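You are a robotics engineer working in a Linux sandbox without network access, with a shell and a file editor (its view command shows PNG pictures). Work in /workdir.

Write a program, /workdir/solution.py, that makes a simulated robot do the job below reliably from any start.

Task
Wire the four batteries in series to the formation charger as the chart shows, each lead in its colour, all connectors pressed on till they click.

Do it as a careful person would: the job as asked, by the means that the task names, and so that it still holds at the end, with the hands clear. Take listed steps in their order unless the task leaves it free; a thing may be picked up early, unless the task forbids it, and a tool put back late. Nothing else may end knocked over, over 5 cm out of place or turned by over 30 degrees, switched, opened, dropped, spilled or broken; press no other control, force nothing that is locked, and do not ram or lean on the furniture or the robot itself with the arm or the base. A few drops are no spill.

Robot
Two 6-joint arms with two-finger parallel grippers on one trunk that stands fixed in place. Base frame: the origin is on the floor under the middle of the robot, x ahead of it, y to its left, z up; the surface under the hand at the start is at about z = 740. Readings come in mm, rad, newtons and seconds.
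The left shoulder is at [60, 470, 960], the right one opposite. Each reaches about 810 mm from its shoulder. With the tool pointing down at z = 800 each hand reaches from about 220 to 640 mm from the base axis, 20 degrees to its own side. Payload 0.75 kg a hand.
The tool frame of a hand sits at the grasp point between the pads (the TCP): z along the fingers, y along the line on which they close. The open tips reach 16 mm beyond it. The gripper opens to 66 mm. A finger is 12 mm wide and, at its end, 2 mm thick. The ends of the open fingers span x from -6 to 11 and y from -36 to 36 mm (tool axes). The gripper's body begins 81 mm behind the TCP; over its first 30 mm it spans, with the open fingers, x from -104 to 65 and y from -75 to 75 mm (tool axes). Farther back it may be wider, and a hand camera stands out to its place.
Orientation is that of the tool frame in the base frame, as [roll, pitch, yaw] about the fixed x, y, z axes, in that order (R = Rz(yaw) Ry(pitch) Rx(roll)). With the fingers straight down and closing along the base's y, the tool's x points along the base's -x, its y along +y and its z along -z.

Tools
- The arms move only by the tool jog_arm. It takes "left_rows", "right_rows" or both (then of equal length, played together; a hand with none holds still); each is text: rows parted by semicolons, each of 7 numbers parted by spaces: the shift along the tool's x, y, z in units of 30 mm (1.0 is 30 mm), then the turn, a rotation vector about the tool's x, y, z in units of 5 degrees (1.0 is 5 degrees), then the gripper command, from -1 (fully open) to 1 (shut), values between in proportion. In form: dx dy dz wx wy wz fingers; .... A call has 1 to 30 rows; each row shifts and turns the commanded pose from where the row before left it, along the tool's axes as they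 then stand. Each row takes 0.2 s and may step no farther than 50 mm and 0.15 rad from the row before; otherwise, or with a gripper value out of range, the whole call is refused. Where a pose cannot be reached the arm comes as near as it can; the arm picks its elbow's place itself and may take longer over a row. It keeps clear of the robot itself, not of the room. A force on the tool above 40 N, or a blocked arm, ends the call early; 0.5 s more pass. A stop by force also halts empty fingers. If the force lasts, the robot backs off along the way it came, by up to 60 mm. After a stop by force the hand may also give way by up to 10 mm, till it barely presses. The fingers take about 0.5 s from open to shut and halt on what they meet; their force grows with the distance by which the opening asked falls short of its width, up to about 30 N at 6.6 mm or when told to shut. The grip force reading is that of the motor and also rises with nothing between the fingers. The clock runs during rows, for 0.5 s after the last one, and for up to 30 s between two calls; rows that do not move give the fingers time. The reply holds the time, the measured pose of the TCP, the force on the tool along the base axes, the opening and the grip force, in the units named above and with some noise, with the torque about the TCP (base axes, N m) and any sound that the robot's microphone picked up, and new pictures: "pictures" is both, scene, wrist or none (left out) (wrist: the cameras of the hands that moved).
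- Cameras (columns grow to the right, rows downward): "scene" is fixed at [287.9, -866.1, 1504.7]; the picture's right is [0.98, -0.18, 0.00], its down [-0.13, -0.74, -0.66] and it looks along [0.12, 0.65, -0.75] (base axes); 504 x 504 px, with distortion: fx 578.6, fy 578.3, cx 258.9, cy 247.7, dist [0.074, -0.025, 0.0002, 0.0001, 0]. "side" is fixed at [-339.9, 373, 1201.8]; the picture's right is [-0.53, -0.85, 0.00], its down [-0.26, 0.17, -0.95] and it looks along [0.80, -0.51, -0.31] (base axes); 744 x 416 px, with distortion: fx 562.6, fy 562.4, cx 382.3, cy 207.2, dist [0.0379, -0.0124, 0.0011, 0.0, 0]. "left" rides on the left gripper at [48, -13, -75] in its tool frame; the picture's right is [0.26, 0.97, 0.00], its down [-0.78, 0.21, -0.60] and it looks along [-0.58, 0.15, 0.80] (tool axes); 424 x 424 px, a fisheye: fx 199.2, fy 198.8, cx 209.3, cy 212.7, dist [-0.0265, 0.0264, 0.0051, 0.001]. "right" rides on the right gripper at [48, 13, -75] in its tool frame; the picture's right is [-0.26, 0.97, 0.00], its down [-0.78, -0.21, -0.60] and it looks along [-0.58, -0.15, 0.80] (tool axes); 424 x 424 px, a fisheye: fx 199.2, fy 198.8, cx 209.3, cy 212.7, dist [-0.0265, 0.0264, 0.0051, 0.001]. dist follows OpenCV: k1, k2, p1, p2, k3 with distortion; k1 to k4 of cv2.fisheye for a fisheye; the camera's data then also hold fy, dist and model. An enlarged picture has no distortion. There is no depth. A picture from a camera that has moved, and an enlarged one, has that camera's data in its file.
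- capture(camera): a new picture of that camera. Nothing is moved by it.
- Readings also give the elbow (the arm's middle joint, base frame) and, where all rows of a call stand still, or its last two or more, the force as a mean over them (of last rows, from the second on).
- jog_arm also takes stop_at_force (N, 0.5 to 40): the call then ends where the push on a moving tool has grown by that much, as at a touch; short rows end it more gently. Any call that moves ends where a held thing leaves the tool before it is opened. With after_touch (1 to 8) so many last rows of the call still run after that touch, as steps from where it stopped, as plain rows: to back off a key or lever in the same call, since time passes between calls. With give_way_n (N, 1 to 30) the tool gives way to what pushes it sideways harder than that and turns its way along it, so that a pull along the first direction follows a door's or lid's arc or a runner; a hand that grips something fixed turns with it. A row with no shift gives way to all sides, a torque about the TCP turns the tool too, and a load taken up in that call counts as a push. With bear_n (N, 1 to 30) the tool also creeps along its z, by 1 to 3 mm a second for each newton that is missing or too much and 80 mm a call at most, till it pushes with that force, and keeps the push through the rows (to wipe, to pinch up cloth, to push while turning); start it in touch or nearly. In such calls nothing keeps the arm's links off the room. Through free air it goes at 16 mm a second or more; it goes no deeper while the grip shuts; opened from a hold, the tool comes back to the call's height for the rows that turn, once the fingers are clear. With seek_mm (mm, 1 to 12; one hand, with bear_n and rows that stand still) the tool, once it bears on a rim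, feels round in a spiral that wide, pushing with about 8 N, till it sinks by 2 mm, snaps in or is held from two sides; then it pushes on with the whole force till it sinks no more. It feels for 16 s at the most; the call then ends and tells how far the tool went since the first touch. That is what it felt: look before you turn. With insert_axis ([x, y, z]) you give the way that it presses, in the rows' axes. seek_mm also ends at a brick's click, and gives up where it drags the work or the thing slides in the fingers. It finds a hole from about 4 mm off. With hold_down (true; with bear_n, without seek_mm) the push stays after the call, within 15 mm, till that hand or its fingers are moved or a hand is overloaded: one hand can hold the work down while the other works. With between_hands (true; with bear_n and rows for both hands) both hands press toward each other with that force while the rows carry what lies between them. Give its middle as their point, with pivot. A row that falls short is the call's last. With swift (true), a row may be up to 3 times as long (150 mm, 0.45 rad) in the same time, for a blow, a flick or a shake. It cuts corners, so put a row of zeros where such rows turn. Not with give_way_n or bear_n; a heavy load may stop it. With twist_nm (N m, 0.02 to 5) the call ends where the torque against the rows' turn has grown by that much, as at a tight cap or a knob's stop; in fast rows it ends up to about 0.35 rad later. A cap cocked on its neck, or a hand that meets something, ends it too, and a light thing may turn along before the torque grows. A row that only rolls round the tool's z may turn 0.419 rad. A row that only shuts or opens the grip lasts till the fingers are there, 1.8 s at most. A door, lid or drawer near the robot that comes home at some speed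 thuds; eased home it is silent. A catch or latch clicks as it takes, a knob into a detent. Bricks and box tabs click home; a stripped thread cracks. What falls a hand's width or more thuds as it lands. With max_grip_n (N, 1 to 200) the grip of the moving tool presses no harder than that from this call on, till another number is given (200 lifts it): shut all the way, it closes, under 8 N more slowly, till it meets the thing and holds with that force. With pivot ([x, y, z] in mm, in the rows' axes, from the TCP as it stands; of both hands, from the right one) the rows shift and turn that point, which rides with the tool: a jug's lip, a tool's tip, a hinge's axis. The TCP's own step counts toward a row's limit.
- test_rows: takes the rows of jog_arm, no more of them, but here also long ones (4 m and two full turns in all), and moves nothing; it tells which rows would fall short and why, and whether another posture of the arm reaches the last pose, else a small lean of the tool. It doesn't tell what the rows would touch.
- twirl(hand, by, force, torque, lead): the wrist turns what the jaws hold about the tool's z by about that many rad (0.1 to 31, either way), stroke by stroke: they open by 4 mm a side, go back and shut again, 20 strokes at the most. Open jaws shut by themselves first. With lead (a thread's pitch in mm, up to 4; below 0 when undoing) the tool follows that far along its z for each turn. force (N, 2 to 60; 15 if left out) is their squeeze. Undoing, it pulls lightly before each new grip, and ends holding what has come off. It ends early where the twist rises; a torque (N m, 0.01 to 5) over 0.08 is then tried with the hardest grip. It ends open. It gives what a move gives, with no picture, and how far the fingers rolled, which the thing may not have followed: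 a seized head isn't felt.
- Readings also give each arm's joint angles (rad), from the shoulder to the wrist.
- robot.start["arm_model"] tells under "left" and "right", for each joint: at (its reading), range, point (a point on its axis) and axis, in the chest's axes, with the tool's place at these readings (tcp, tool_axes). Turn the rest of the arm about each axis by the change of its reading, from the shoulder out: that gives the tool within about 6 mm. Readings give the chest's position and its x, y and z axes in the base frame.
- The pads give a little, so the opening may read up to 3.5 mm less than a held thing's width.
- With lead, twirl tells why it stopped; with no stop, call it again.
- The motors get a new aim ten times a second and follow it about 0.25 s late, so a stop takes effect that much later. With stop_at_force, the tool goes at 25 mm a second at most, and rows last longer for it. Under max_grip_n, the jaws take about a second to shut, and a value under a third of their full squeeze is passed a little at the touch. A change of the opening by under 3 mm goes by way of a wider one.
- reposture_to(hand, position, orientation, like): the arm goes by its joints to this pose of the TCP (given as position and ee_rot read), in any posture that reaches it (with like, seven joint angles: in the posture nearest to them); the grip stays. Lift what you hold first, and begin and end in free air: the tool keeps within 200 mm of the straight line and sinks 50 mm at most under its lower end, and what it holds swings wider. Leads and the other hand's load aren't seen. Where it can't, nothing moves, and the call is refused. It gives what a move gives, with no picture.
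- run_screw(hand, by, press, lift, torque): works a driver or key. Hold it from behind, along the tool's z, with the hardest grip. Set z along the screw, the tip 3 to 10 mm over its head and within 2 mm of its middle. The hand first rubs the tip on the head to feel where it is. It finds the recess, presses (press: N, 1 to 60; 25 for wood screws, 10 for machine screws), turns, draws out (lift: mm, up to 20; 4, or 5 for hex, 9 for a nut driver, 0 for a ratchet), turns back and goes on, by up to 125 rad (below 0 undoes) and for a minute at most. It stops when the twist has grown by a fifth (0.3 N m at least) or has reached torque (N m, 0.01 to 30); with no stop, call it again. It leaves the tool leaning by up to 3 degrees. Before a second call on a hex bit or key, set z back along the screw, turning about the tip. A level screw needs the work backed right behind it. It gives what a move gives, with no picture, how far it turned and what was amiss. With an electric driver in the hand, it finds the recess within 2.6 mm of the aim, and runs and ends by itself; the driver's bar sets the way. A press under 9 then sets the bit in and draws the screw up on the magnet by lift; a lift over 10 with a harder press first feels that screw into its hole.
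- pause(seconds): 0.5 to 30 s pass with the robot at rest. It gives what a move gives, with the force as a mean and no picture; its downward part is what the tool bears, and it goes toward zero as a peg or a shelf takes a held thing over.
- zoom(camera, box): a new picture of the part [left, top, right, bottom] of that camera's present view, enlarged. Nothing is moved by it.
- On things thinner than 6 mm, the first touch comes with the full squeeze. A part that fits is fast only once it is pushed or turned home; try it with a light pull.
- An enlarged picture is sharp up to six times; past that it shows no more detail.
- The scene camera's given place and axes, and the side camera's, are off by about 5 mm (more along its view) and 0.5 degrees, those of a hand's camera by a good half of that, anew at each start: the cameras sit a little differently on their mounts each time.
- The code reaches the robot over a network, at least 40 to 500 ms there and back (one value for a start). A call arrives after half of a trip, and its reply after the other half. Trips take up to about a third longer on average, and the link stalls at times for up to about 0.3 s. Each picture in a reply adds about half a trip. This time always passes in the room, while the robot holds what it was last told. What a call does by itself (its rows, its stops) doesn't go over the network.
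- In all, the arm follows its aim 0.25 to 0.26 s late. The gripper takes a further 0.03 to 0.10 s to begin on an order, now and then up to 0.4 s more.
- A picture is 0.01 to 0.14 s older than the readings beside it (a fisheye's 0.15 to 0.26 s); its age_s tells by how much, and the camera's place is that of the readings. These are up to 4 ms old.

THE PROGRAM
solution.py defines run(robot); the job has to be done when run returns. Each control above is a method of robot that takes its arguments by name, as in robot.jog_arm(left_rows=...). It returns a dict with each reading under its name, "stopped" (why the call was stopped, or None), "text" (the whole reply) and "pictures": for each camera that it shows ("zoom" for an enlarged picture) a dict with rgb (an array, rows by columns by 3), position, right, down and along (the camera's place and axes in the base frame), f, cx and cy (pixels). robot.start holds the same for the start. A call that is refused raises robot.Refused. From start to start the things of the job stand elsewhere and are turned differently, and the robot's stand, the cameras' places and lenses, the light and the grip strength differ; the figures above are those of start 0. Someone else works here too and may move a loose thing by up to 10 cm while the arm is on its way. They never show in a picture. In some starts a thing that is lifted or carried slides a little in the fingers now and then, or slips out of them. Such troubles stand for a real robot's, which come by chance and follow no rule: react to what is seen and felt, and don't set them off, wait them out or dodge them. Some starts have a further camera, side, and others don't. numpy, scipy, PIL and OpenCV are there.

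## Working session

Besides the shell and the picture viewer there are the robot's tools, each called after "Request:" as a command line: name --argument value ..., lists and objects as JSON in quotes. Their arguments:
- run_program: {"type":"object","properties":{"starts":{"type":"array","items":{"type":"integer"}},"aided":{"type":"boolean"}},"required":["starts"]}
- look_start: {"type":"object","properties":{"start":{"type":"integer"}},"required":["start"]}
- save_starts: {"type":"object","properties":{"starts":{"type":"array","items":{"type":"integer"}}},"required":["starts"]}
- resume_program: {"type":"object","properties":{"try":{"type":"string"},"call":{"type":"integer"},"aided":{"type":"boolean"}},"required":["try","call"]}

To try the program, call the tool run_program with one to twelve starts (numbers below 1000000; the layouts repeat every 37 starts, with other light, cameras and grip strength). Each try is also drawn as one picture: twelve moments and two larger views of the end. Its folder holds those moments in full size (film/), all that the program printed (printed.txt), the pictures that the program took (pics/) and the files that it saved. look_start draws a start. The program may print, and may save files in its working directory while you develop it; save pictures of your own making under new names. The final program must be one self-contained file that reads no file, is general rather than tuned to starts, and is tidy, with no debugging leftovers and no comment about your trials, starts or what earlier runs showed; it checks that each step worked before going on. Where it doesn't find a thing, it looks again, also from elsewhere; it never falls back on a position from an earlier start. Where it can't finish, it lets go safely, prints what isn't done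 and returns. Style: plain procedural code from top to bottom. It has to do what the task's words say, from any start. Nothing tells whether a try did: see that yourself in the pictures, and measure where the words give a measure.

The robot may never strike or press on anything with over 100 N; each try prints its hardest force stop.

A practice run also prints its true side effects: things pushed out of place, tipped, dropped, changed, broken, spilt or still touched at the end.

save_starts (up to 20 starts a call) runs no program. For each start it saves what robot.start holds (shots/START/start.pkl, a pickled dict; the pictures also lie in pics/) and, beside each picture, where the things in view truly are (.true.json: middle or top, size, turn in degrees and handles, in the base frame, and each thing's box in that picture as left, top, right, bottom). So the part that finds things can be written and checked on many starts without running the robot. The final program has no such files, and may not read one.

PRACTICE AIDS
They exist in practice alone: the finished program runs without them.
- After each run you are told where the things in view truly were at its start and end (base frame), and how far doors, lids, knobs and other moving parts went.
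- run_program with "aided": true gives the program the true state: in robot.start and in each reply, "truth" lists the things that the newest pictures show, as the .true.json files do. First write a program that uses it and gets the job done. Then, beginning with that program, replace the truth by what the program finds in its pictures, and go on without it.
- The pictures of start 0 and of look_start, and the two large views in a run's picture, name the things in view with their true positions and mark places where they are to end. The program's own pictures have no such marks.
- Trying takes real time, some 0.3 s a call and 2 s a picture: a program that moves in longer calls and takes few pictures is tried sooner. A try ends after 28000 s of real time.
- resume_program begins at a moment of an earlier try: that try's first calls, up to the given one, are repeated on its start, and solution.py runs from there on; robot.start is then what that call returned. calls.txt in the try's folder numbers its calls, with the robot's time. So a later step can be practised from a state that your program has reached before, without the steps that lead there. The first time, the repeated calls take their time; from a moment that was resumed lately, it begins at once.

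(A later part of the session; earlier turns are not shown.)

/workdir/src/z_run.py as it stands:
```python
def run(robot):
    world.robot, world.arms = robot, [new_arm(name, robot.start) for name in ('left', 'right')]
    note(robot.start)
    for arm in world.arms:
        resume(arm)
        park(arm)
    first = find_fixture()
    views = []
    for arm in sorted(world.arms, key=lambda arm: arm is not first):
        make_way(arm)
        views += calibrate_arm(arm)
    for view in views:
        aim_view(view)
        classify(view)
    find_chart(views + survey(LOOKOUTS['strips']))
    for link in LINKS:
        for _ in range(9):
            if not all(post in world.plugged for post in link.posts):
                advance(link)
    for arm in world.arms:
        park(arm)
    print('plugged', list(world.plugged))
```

```bash
cd /workdir && ls && wc -l src/*.py && cat build.sh && cat src/a_base.py
```

```text
build.sh
calobs.pkl
cam.py
core.py
exp.py
fake.py
fixes.json
kin.py
lib0.py
m1.py
m10.py
m11.py
m12.py
m13.py
m14.py
m15.py
m16.py
m17.py
m18.py
m19.py
m2.py
m20.py
m21.py
m22.py
m23.py
m3.py
m4.py
m5.py
m6.py
m7.py
m8.py
m9.py
mont.py
pics
runs
sheet.py
shots
solution.py
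src
start0
tr.py
view
  339 src/a_base.py
  124 src/b_air.py
  112 src/b_cal.py
  349 src/c_see.py
  180 src/d_plan.py
   27 src/dev.py
  203 src/e_act.py
   37 src/exp.py
   86 src/f_job.py
   94 src/hooks.py
   22 src/z_run.py
 1573 total
#!/bin/bash
# ./build.sh         -> dev build (core + run + dev hooks);  ./build.sh X.py -> core + run + dev + X.py ; ./build.sh final
cd /workdir/src; cat [a-y]_*.py > ../core.py
if [ "$1" = final ]; then cat ../core.py z_run.py > ../solution.py; else cat ../core.py z_run.py dev.py ${1:-hooks.py} > ../solution.py; fi
python3 -m pyflakes ../solution.py 2>/dev/null | head; python3 -c "import ast;ast.parse(open('../solution.py').read())"
"""Wires four batteries in series to the formation charger.

Each arm first calibrates itself on the batteries' yellow vent caps. Then the program looks for the
connectors, picks them up one by one, presses each on its post till it clicks and checks the result.
Lengths are in mm and angles in rad; a pose is a 4 x 4 matrix.
"""
from types import SimpleNamespace as Record

import cv2
import numpy as np
from scipy.optimize import least_squares
from scipy.spatial import cKDTree
from scipy.spatial.transform import Rotation

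TABLE = 740.0

# The battery tray and the charger, in their own frame: its origin is on the floor under the tray's middle.
CAPS = np.array([(x, side * (31.3 + 19.5 * k), 828.2) for x in (-23, 23) for side in (-1, 1) for k in range(6)])
POSTS = {'A+': (-62, 123), 'A-': (-62, 35.5), 'B+': (-62, -35.5), 'B-': (-62, -123), 'C+': (62, -123),
         'C-': (62, -35.5), 'D+': (62, 35.5), 'D-': (62, 123), 'charger+': (-62, 220), 'charger-': (62, 220)}
POST_TOP, POST_FOOT, SEAT = 843.0, 828.5, 830.0
LINKS = [Record(colour=colour, posts=posts, outward=np.radians(outward)) for colour, posts, outward in (
    ('black', ('C-', 'D+'), 0), ('black', ('A-', 'B+'), 180), ('black', ('B-', 'C+'), -90),
    ('blue', ('D-', 'charger-'), 0), ('red', ('charger+', 'A+'), 180))]
LOOKOUTS = {'right': [(-110, -170), (0, -200), (120, -170), (170, -340), (20, -370), (-120, -340)],
            'left': [(-115, 250), (-110, 410), (0, 335), (90, 420), (120, 250)],
            'strips': [(-120, -30), (-120, 130), (140, 130), (140, -30)]}
BLOCKS = [((-97, -162, TABLE), (97, 162, 777)), ((-84, -136, TABLE), (84, 136, 826)),
          ((-30, -150, TABLE), (30, 150, 831)), ((-98, 186, TABLE), (98, 314, 827))]
BENCH = (-188, -470), (420, 485)
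NEIGHBOURS = [((-200, -900, 0), (500, -474, 775)), ((70, -900, 0), (500, -520, 870)), ((240, -1100, 0), (500, -595, 1010)),
              ((-200, 540, 0), (500, 900, 770)), ((-200, 600, 0), (500, 1000, 900))]

# A connector, in its own frame: z runs from the mouth to the top, x along the boot that holds the cable.
RADIUS, HEIGHT, BOOT_LEVEL, BOOT_RADIUS, BOOT_END = 11.0, 33.0, 20.0, 3.6, 21.0
CABLE_ROOT, CABLE_LENGTH, CABLE_RADIUS = 18.0, 220.0, 2.3
COLOURS = ('black', 'red', 'blue')

# The arms
JOINT_LOW = np.array([-2.95, -1.70, 0.42, -2.95, 0.25, -2.95])
JOINT_HIGH = np.array([2.95, 1.21, 2.90, 2.95, 2.10, 2.95])
UPPER_ARM, FOREARM, HAND = np.array([60.0, 0.0, 300.0]), 300.0, 199.7
JOINT_SAG = np.array([0.0, -0.015, -0.007, 0.0, 0.0, 0.0])
JOINT_PLAY = np.array([0.003, 0.012, 0.007, 0.001, 0.002, 0.003])
JOINT_STIFFNESS = np.array([76e3, 275e3, 300e3, 50e3, 115e3, 30e3])
DOWN = np.diag([-1.0, 1.0, -1.0])
UP = np.array([0.0, 0.0, 1.0])
FULL_OPENING, PICK_OPENING = 66.0, 31.0
PINCH = np.array([2.9, 0.0, 13.0])
HEADINGS = np.radians(np.arange(0, 360, 7.5))
FINGER_DEPTHS = [0, 4, 9, 15, 22, 32, 43, 55, 68, 80]

world = Record(robot=None, reply=None, arms=[], fixture=None, matches=[], chart=None, chart_width=None, loose=[], plugged={},
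               failed_grasps=[], set_down=[])


# ---------------------------------------------------------------- geometry

def unit(v):
    return v / (np.linalg.norm(v, axis=-1, keepdims=True) + 1e-12)


def norm(v):
    return np.linalg.norm(v, axis=-1)


def turn(axis, angle):
    """Rotation matrices about the x, y or z axis (0, 1, 2)."""
    angle = np.asarray(angle, float)
    i, j = (axis + 1) % 3, (axis + 2) % 3
    R = np.zeros(angle.shape + (3, 3))
    R[..., axis, axis] = 1
    R[..., i, i] = R[..., j, j] = np.cos(angle)
    R[..., j, i] = np.sin(angle)
    R[..., i, j] = -np.sin(angle)
    return R


def pose(p=(0, 0, 0), R=np.eye(3)):
    p, R = np.asarray(p, float), np.asarray(R, float)
    T = np.zeros(np.broadcast_shapes(p.shape[:-1], R.shape[:-2]) + (4, 4))
    T[..., :3, :3], T[..., :3, 3], T[..., 3, 3] = R, p, 1
    return T


def inverse(T):
    R = np.swapaxes(T[..., :3, :3], -1, -2)
    return pose(-(R @ T[..., :3, 3:])[..., 0], R)


def nudge(x):
    """The pose that a shift and a rotation vector make."""
    return pose(x[:3], Rotation.from_rotvec(x[3:6]).as_matrix())


def place(T, points):
    """Points of T's frame, given in the outer frame."""
    points = np.asarray(points, float)
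    if points.ndim == 1:
        return T[..., :3, :3] @ points + T[..., :3, 3]
    return points @ np.swapaxes(T[..., :3, :3], -1, -2) + T[..., None, :3, 3]


def shifted(T, shift):
    return pose(T[..., :3, 3] + shift, T[..., :3, :3])


def shifted_to(points, z):
    return np.concatenate([points[..., :2], np.full(points.shape[:-1] + (1,), float(z))], -1)


def combinations(*values):
    return [v.ravel() for v in np.meshgrid(*values, indexing='ij')]


# ---------------------------------------------------------------- kinematics

def chain(arm, q):
    """The elbow's and the wrist's place and the tool's pose at these joint angles."""
    upper = turn(2, arm.side * q[..., 0]) @ turn(1, q[..., 1])
    fore = upper @ turn(1, q[..., 2])
    R = fore @ turn(2, arm.side * q[..., 3]) @ turn(1, q[..., 4]) @ turn(2, arm.side * q[..., 5])
    elbow = arm.shoulder + upper @ UPPER_ARM
    wrist = elbow + FOREARM * fore[..., 2]
    return elbow, wrist, pose(wrist + HAND * R[..., 2], R)


def forward(arm, q):
    return chain(arm, q)[2]


def solve(arm, T):
    """Joint angles for a tool pose; NaN where it is out of reach."""
    w = T[..., :3, 3] - HAND * T[..., :3, 2] - arm.shoulder
    upper, bend = norm(UPPER_ARM), np.arctan2(UPPER_ARM[0], UPPER_ARM[2])
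    azimuth = np.arctan2(w[..., 1], w[..., 0])
    cosine = (norm(w) ** 2 - upper ** 2 - FOREARM ** 2) / (2 * upper * FOREARM)
    elbow = np.arccos(np.where(abs(cosine) <= 1, cosine, np.nan))
    lift = np.arctan2(norm(w[..., :2]), w[..., 2]) - np.arctan2(FOREARM * np.sin(elbow), upper + FOREARM * np.cos(elbow))
    M = np.swapaxes(turn(2, azimuth) @ turn(1, lift + elbow), -1, -2) @ T[..., :3, :3]
    return np.stack([arm.side * azimuth, lift - bend, elbow + bend, arm.side * np.arctan2(M[..., 1, 2], M[..., 0, 2]),
                     np.arccos(np.clip(M[..., 2, 2], -1, 1)), arm.side * np.arctan2(M[..., 2, 1], -M[..., 2, 0])], -1)


def slack(arm, q):
    """How far the joints are from their limits; negative where a pose can't be taken."""
    read = q - arm.offset
    return np.nan_to_num(np.minimum(read - JOINT_LOW, JOINT_HIGH - read).min(-1), nan=-1.0)


def jacobian(arm, q):
    T, moved = forward(arm, q), forward(arm, q + 1e-5 * np.eye(6))
    spin = Rotation.from_matrix(moved[:, :3, :3] @ T[:3, :3].T).as_rotvec()
    return np.hstack([moved[:, :3, 3] - T[:3, 3], spin]).T / 1e-5


def new_arm(name, start):
    side = -1 if name == 'left' else 1
    right, along = unit(np.array([-0.256 * side, 0.9667, 0])), unit(np.array([-0.5768, -0.1527 * side, 0.8025]))
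    down = unit(np.cross(along, right))
    mount = pose((48.2, 12.7 * side, -75), np.column_stack([np.cross(down, along), down, along]))
    shoulder = np.add(start['chest position'], start['arm_model'][name]['point'][1]).round()
    return Record(name=name, side=side, shoulder=shoulder, told_shoulder=shoulder, mount=mount, mount_error=np.zeros(6), offset=np.zeros(6),
                  read=None, aim=None, way=np.zeros(6), sag=JOINT_SAG.copy(), play=JOINT_PLAY.copy(), opening=FULL_OPENING,
                  optics=None, parked=False, table_colour=np.array([157.0, 175.0, 152.0]))


def joints(arm):
    """The true joint angles."""
    return arm.read + arm.offset


def tool(arm):
    return forward(arm, joints(arm))


# ---------------------------------------------------------------- motion

def note(reply):
    """Takes in the readings of a reply."""
    world.reply = reply
    for arm in world.arms:
        R = Rotation.from_euler('xyz', reply[arm.name + '_ee_rot']).as_matrix()
        given = np.delete(reply[arm.name + '_joint angles'], 2)
        q = solve(arm, pose(reply[arm.name + '_position'] + arm.shoulder - arm.told_shoulder, R))
        arm.read = q if np.all(abs(q - given) < 0.03) else given
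    return reply


def resume(arm):
    """Sets the commanded pose anew, to where the arm stands."""
    reply = world.reply
    target = arm.read
    note(world.robot.reposture_to(hand=arm.name, position=reply[arm.name + '_position'], orientation=reply[arm.name + '_ee_rot'],
                                  like=reply[arm.name + '_joint angles']))
    arm.aim, arm.way = target, np.zeros(6)


def send(arm, aims, rest=1, **options):
    """Jogs through these motor aims, one a row; tells whether all rows ran."""
    fingers, arm.parked = f'{1 - 2 * arm.opening / FULL_OPENING:.3f}', False
    rows, T = [], forward(arm, arm.aim)
    for aim in aims:
        step = inverse(T) @ forward(arm, aim)
        spin = Rotation.from_matrix(step[:3, :3]).as_rotvec()
        parts = int(max(norm(step[:3, 3]) / 48, norm(spin) / 0.145)) + 1
        for part in range(parts):
            shift = Rotation.from_rotvec(-spin * part / parts).apply(step[:3, 3]) / parts
            rows.append(' '.join(f'{v:.5f}' for v in [*shift / 30, *np.degrees(spin / parts) / 5]) + ' ' + fingers)
        T, arm.aim = T @ step, aim
    rows += ['0 0 0 0 0 0 ' + fingers] * rest
    for first in range(0, len(rows), 30):
        reply = note(world.robot.jog_arm(**{arm.name + '_rows': ';'.join(rows[first:first + 30])}, **options))
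        if reply['stopped']:
            arm.aim, arm.way = arm.read, np.zeros(6)
            return False
    return True


def follow(arm, path, speed=35.0, rest=1, **options):
    """Moves along a path of true joint angles at `speed` mm a row, with the aim ahead by the joints' friction."""
    path = np.vstack([joints(arm), path])
    T = forward(arm, path)
    spin = Rotation.from_matrix(np.swapaxes(T[:-1, :3, :3], 1, 2) @ T[1:, :3, :3]).magnitude()
    length = np.maximum(np.maximum(norm(np.diff(T[:, :3, 3], axis=0)) / speed, spin / 0.13), abs(np.diff(path, axis=0)).max(1) / 0.15)
    length = np.concatenate([[0], np.cumsum(length + 1e-9)])
    marks = np.linspace(0, length[-1], int(length[-1]) + 2)
    path = np.column_stack([np.interp(marks, length, column) for column in path.T])
    aims = []
    for step, q in zip(np.diff(path, axis=0), path[1:]):
        arm.way = np.where(abs(step) > 0.0005, np.sign(step), arm.way)
        aims.append(q - arm.offset + arm.sag + arm.way * arm.play)
    if not send(arm, aims, rest, **options):
        return False
    short = np.where(abs(step) > 0.0005, np.clip(path[-1] - joints(arm), -0.02, 0.02), 0)
    share = 0.15 if abs(path[-1] - path[0]).max() > 0.1 else 0.4
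    arm.sag = arm.sag + (0.8 - share) * short
    arm.play = np.clip(arm.play + share * arm.way * short, 0.3 * JOINT_PLAY, 2.5 * JOINT_PLAY)
    return True


def straight(arm, goal, start=None):
    """The joint path on which the tool goes straight to the pose `goal`."""
    start = tool(arm) if start is None else start
    spin = Rotation.from_matrix(start[:3, :3].T @ goal[:3, :3]).as_rotvec()
    part = np.linspace(0, 1, int(max(norm(goal[:3, 3] - start[:3, 3]) / 8, norm(spin) / 0.05)) + 2)[1:, None]
    return solve(arm, pose(start[:3, 3] + part * (goal[:3, 3] - start[:3, 3]), start[:3, :3] @ Rotation.from_rotvec(part * spin).as_matrix()))


def glide(arm, goal, speed=12.0, rest=1, **options):
    path = straight(arm, goal)
    if slack(arm, path).min() < -0.09 or abs(np.diff(np.vstack([joints(arm), path]), axis=0)).max() > 0.5:
        return False
    return follow(arm, path, speed, rest, **options)


def settle(arm, goal, tolerance=0.5):
    """Corrects what the friction has left of the way to `goal`."""
    for _ in range(5):
        now = tool(arm)
        if norm(now[:3, 3] - goal[:3, 3]) < tolerance and norm(now[:3, :3] - goal[:3, :3]).max() < 0.015:
            break
        glide(arm, goal)


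def grip(arm, opening, rest=2):
    arm.opening = opening
    send(arm, [], rest)
    return world.reply[arm.name + '_width']


# ---------------------------------------------------------------- cameras

def picture_of(arm, picture):
    """A picture of the hand's camera, with the joint angles and the opening at which it was taken."""
    axes = Rotation.from_matrix(np.column_stack([picture[k] for k in ('right', 'down', 'along')])).as_matrix()
    view = Record(arm=arm, rgb=np.asarray(picture['rgb']), read=arm.read, width=world.reply[arm.name + '_width'],
                  lens=inverse(forward(arm, arm.read) @ arm.mount) @ pose(picture['position'] + arm.shoulder - arm.told_shoulder, axes),
                  focal=np.array([picture['f'], picture.get('fy', picture['f'])]), middle=np.array([picture['cx'], picture['cy']]),
                  fisheye=np.array(picture['dist']) if picture.get('model') == 'fisheye' else None)
    aim_view(view)
    return view


def aim_view(view):
    view.tool = forward(view.arm, view.read + view.arm.offset)
    view.pose = view.tool @ view.arm.mount @ nudge(view.arm.mount_error) @ view.lens


def capture(arm):
    view = picture_of(arm, world.robot.capture(camera=arm.name)['pictures'][arm.name])
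    arm.optics = view
    return view


def close_up(arm, target, radius):
    """An enlarged picture of the ball of this radius round `target`."""
    local = place(inverse(tool(arm) @ arm.mount @ nudge(arm.mount_error)), target)
    size = np.array(arm.optics.rgb.shape[1::-1])
    half = np.clip(arm.optics.focal[0] * radius / norm(local), 36, 120)
    middle = np.clip(pixels(arm.optics, local), half, size - half)
    box = [int(v) for v in (*(middle - half), *(middle + half))]
    return classify(picture_of(arm, world.robot.zoom(camera=arm.name, box=box)['pictures']['zoom']))


def bent(view, angle):
    k, square = view.fisheye, angle * angle
    return angle * (1 + square * (k[0] + square * (k[1] + square * (k[2] + square * k[3]))))


def pixels(view, local):
    """Where points given in the camera's axes lie in the picture."""
    if view.fisheye is None:
        return local[..., :2] / np.maximum(local[..., 2:], 1e-3) * view.focal + view.middle
    radius = norm(local[..., :2]) + 1e-9
    return local[..., :2] * (bent(view, np.arctan2(radius, local[..., 2])) / radius)[..., None] * view.focal + view.middle


def project(view, points):
    return pixels(view, (points - view.pose[:3, 3]) @ view.pose[:3, :3])


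def rays(view, uv):
    """The directions, in the base frame, in which these pixels look."""
    xy = (np.asarray(uv, float) - view.middle) / view.focal
    if view.fisheye is None:
        local = unit(np.concatenate([xy, np.ones_like(xy[..., :1])], -1))
    else:
        angles = np.linspace(0, 1.6, 400)
        angle = np.interp(norm(xy), bent(view, angles), angles)[..., None]
        local = np.concatenate([unit(xy) * np.sin(angle), np.cos(angle)], -1)
    return local @ view.pose[:3, :3].T


def on_level(view, uv, z):
    direction = rays(view, uv)
    return view.pose[:3, 3] + direction * ((z - view.pose[2, 3]) / np.minimum(direction[..., 2], -1e-3))[..., None]
```

```bash
cd /workdir && cat src/b_air.py src/b_cal.py
```

```text
# ---------------------------------------------------------------- keeping clear

def finger_points(opening, margin=0.0):
    """Points on the fingers' surfaces in the tool's frame, by finger, by depth behind the tip and round the section."""
    side, depth, across, outward = combinations([-1, 1], FINGER_DEPTHS, [0, 0.5, 1], [0, 1])
    back, front = -2.2 - 0.32 * depth - margin, 8 + 0.18 * depth + np.interp(depth, [55, 68], [0, 7]) + margin
    inner, outer = opening / 2 + 0.08 * depth - margin, opening / 2 + 2.3 + 0.38 * depth + margin
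    return np.column_stack([back + across * (front - back), side * (inner + outward * (outer - inner)), 16 - depth + margin * (depth == 0)])


def body_balls(arm):
    """Balls (x, y, z, radius) that cover the gripper's rail, motor and cameras, in the tool's frame."""
    rail = [(x, y, -98, 18) for x in (-10, 10) for y in range(-60, 61, 20)]
    roots = [(x, y, -72, 16) for x in (-10, 10) for y in (-40, -20, 20, 40)]
    big_camera = [(x, y, z, 23) for x, z in ((-108, -127), (-78, -146), (-50, -150)) for y in (-10, 10)]
    return np.array(rail + roots + big_camera + [(54, 14 * arm.side, -83, 15), (0, 0, -135, 42), (0, 0, -185, 50)], float)


def box_distance(points, low, high):
    out = np.maximum(np.subtract(low, points), np.subtract(points, high))
    return norm(np.maximum(out, 0)) + np.minimum(out.max(-1), 0)


def pillar_distance(points, x, y, radius, top):
    out = np.stack([np.hypot(points[..., 0] - x, points[..., 1] - y) - radius, points[..., 2] - top], -1)
    return norm(np.maximum(out, 0)) + np.minimum(out.max(-1), 0)


def rod_distance(points, a, b, radius):
    part = np.clip((points - a) @ (b - a) / max((b - a) @ (b - a), 1e-6), 0, 1)
    return norm(points - a - part[..., None] * (b - a)) - radius


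def room_distance(points, spare=None, posts=True):
    """How far points are from all that stands fast; the post named `spare` doesn't count."""
    distances = [points[..., 2] - TABLE, box_distance(points, (-400, -900, 0), (195, 900, 838))]
    distances += [pillar_distance(points, *arm.shoulder[:2], 95, 1000) for arm in world.arms]
    if world.fixture is not None:
        local = place(inverse(world.fixture), points)
        distances += [box_distance(local, low, high) for low, high in BLOCKS + NEIGHBOURS]
        for name, (x, y) in POSTS.items() if posts else ():
            distances.append(pillar_distance(local, x, y, 12.5, POST_FOOT + 0.5))
            if name != spare:
                distances.append(pillar_distance(local, x, y, *((14, POST_FOOT + 35) if name in world.plugged else (6, POST_TOP))))
    if world.chart is not None:
        local = place(inverse(world.chart), points)
        board = 0.94 * local[..., 0] - 0.34 * (local[..., 2] - TABLE)
        distances.append(np.maximum(box_distance(local, (0, -world.chart_width, 0), (210, world.chart_width, 1012)), -board))
    return np.min(distances, axis=0)


def loose_distance(points, spare=None):
    """How far points are from the connectors that lie about, but for `spare`."""
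    distances = [np.full(points.shape[:-1], 500.0)]
    for other in world.loose:
        if other is not spare:
            distances += [rod_distance(points, *place(other.pose, [(0, 0, 7), (0, 0, 26)]), 13),
                          rod_distance(points, *place(other.pose, [(0, 0, 20), (18, 0, 20)]), 4)]
    return np.min(distances, axis=0)


def body_clearance(arm, q, post=None, spare=None):
    """The least gap between the room and the gripper's body or the forearm."""
    elbow, wrist, T = chain(arm, q)
    balls = body_balls(arm)
    forearm = wrist[..., None, :] + np.linspace(0.15, 0.75, 4)[:, None] * (elbow - wrist)[..., None, :]
    points = np.concatenate([place(T, balls[:, :3]), forearm], -2)
    gaps = np.minimum(room_distance(points, post), loose_distance(points, spare))
    return (gaps - np.append(balls[:, 3], [42] * 4)).min(-1)


def finger_clearance(T, opening, post=None, spare=None):
    points = place(T, finger_points(opening))
    return np.minimum(room_distance(points, post), loose_distance(points, spare)).min(-1)


def clearance(arm, q):
    """The least gap between the room and the arm."""
    tips = place(forward(arm, q), finger_points(arm.opening)[1::6])
    return np.minimum(body_clearance(arm, q), np.minimum(room_distance(tips), loose_distance(tips)).min(-1) - 5)


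def between(corners):
    """A joint path through these joint angles, in small steps."""
    return np.vstack([np.linspace(a, b, int(abs(b - a).max() / 0.04) + 2) for a, b in zip(corners, corners[1:])])


def travel(arm, goal, room=45.0):
    """Takes the empty hand to these joint angles, as high over everything as needed."""
    start, best = joints(arm), None
    for lift in (0, 0.1, 0.2, 0.35, 0.5, 0.7):
        rise = np.array([0, -lift, 0, 0, 0, 0])
        path = between([start, np.maximum(start + rise, JOINT_LOW), np.maximum(goal + rise, JOINT_LOW), goal])
        gaps, tips = clearance(arm, path), forward(arm, path)[:, :3, 3]
        needed = np.minimum(room, np.minimum(gaps[0] + 0.3 * norm(tips - tips[0]), gaps[-1] + 0.3 * norm(tips - tips[-1])))
        lack = (needed - gaps).max()
        if best is None or lack < best[0] - 1:
            best = lack, path, gaps.min() - min(gaps[0], gaps[-1], 10)
        if lack < 3:
            break
    return best[2] > -3 and follow(arm, best[1], 45.0, rest=2)


def park(arm):
    arm.parked = arm.parked or travel(arm, solve(arm, pose(arm.shoulder + (260, 0, 110), DOWN)))


def make_way(arm):
    """Parks the other arm."""
    park(world.arms[arm is world.arms[0]])


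def vantage_points(arm, target, distances, room=30.0):
    """Joint angles from which the hand's camera has `target` in free view, and the lines of sight."""
    heading, tilt, roll, distance = combinations(np.radians(np.arange(0, 360, 20)), np.radians([-40, -25, -12, 0, 15, 30, 45]),
                                                 np.radians([-35, -18, 0, 18, 35]), distances)
    R = turn(2, heading) @ turn(1, -tilt) @ turn(0, roll) @ DOWN
    sight = R @ unit(np.array([-0.24, -0.08 * arm.side, 0.97]))
    q = solve(arm, pose(target - R @ arm.mount[:3, 3] - distance[:, None] * sight, R))
    good = (slack(arm, q) > 0.05) & (sight[:, 2] < -0.55) & (abs(q[:, 3]) < 1.3)
    good[good] = clearance(arm, q[good]) > room
    return q[good], sight[good]


# ---------------------------------------------------------------- calibration

def find_caps(view):
    """The middles of the yellow spots that are as large as a vent cap."""
    rgb = view.rgb.astype(np.float32)
    yellow = np.minimum(rgb[..., 0], rgb[..., 1]) - rgb[..., 2]
    peak = cv2.dilate(cv2.GaussianBlur(yellow, (0, 0), 0.8), np.ones((9, 9)))
    mask = (yellow > 0.15 * (rgb.max(2) + 10)) & (yellow > 25) & (yellow > 0.55 * peak)
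    _, _, stats, uv = cv2.connectedComponentsWithStats(mask.astype(np.uint8), connectivity=4)
    uv, area = uv[1:], stats[1:, 4]
    steep = np.clip(-rays(view, uv)[:, 2], 0.01, 1)
    distance = (view.pose[2, 3] - CAPS[0, 2]) / steep
    expected = (133 * steep + 39 * np.sqrt(1 - steep ** 2)) * (view.focal[0] / distance) ** 2
    return uv[(steep > 0.4) & (area > 6) & (area > 0.55 * expected) & (area < 1.9 * expected)]


def match_caps(view, reach):
    """Pairs the yellow spots with the pattern of caps, within `reach` of where it is expected."""
    uv = find_caps(view)
    if len(uv) < 12:
        return None
    frame = pose() if world.fixture is None else world.fixture
    spots = place(inverse(frame), on_level(view, uv, CAPS[0, 2]))[:, :2]
    tree = cKDTree(spots)
    scale, angle, spot, cap = combinations(np.linspace(0.88, 1.12, 5), np.radians(np.arange(-24, 25, 3)), np.arange(len(uv)), [0, 6, 12, 18])
    R = turn(2, angle)[:, :2, :2] * scale[:, None, None]
    guesses = (CAPS[None, :, :2] - CAPS[cap, None, :2]) @ np.swapaxes(R, 1, 2) + spots[spot, None]
    guesses = guesses[norm(guesses.mean(1)) < reach]
    if not len(guesses):
        return None
    distance, nearest = tree.query(guesses)
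    best = None
    for k in np.argsort(-np.clip(1 - (distance / 7) ** 2, 0, 1).sum(1))[:40:4]:
        good, partner, x = distance[k] < 7, nearest[k], np.zeros(6)
        caps = place(frame, np.column_stack([CAPS[:, :2] + guesses[k].mean(0), CAPS[:, 2]]))
        middle = caps.mean(0)
        for tolerance in (5, 3, 2):
            if good.sum() < 8:
                break
            x = least_squares(lambda x: np.append(project(view, middle + place(nudge(x), caps[good] - middle)) - uv[partner[good]],
                                                  x / (100, 100, 50, 0.3, 0.3, 1)), x, loss='soft_l1').x
            moved = middle + place(nudge(x), caps - middle)
            miss, partner = cKDTree(rays(view, uv)).query(unit(moved - view.pose[:3, 3]))
            good = miss * norm(moved - view.pose[:3, 3]) < tolerance
        else:
            if best is None or good.sum() > len(best.caps):
                best = Record(view=view, caps=CAPS[good], uv=uv[partner[good]], middle=moved.mean(0), weight=1.0)
    return best if best is not None and len(best.caps) >= 12 else None


def calibrate():
    """Fits the joints' offsets, the shoulders' places, the cameras' mounts and the tray's place to all caps seen so far."""
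    spread = np.concatenate([np.tile([0.04] * 6 + [2.0, 2.0, 5.0] + [0.005] * 3 + [5.0, 5.0, 2.5], 2), [300, 300, 0.003]])
    prior = np.concatenate([np.zeros(30), world.matches[0].middle[:2], [0]])

    def misses(x):
        for arm, part in zip(world.arms, (x[:15], x[15:30])):
            arm.offset, arm.mount_error, arm.shoulder = part[:6].copy(), part[6:12].copy(), arm.told_shoulder + part[12:]
        world.fixture = pose((x[30], x[31], 0), turn(2, x[32]))
        for match in world.matches:
            aim_view(match.view)
            match.miss = project(match.view, place(world.fixture, match.caps)) - match.uv
        return np.concatenate([match.weight * match.miss.ravel() / 0.4 for match in world.matches] + [(x - prior) / spread])

    misses(least_squares(misses, prior, x_scale=spread, loss='soft_l1').x)
    errors = [np.median(norm(match.miss)) for match in world.matches]
    if len(errors) > 4 and max(errors) > 1 + 2 * np.median(errors):
        del world.matches[np.argmax(errors)]
        calibrate()


def sight_fixture(arm, reach):
    """Takes a picture and, if it shows the caps, improves the calibration with it."""
    view = capture(arm)
    match = match_caps(view, reach)
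    if match is not None:
        world.matches.append(match)
        calibrate()
    return view, match is not None


def find_fixture():
    """Looks over the table from several places till the caps are found."""
    left, right = world.arms
    for arm, x, y, heading in ((right, 400, -150, 0.3), (left, 400, 60, -0.3), (right, 450, -280, 0.3), (right, 350, -50, 0.5),
                               (left, 450, 200, -0.3), (right, 480, -120, 0.6), (left, 450, -20, -0.7)):
        travel(arm, solve(arm, pose((x, y, 1000), turn(2, heading) @ turn(1, -0.1) @ DOWN)))
        if sight_fixture(arm, 2000)[1]:
            world.chart, world.chart_width = world.fixture @ pose((150, 0, 0)), 400.0
            return arm
        park(arm)
    return None


def calibrate_arm(arm):
    """Views the caps in postures that differ as much as they can."""
    q, sight = vantage_points(arm, place(world.fixture, (0, -25 * arm.side, CAPS[0, 2])), [190, 240], room=55)
    good = (sight[:, 2] < max(-0.85, np.percentile(sight[:, 2], 40))) & (abs(q[:, 5]) < 2.4)
    q, sight = q[good], sight[good]
    scaled = q * (3, 2, 2, 1, 1.5, 0.6)
    chosen = [np.argmin(sight[:, 2] + 0.3 * abs(q[:, 3]) + 0.3 * abs(q[:, 5]))]
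    while len(chosen) < 14:
        chosen.append(norm(scaled[:, None] - scaled[chosen]).min(1).argmax())
    views, found = [], 0
    for k in chosen[:1] + sorted(chosen[1:8], key=lambda k: q[k, 5]) + chosen[8:]:
        if found < 8 and travel(arm, q[k], 60):
            view, seen = sight_fixture(arm, 70 if found < 3 else 25)
            views.append(view)
            found += seen
    return views if found >= 4 else None
```

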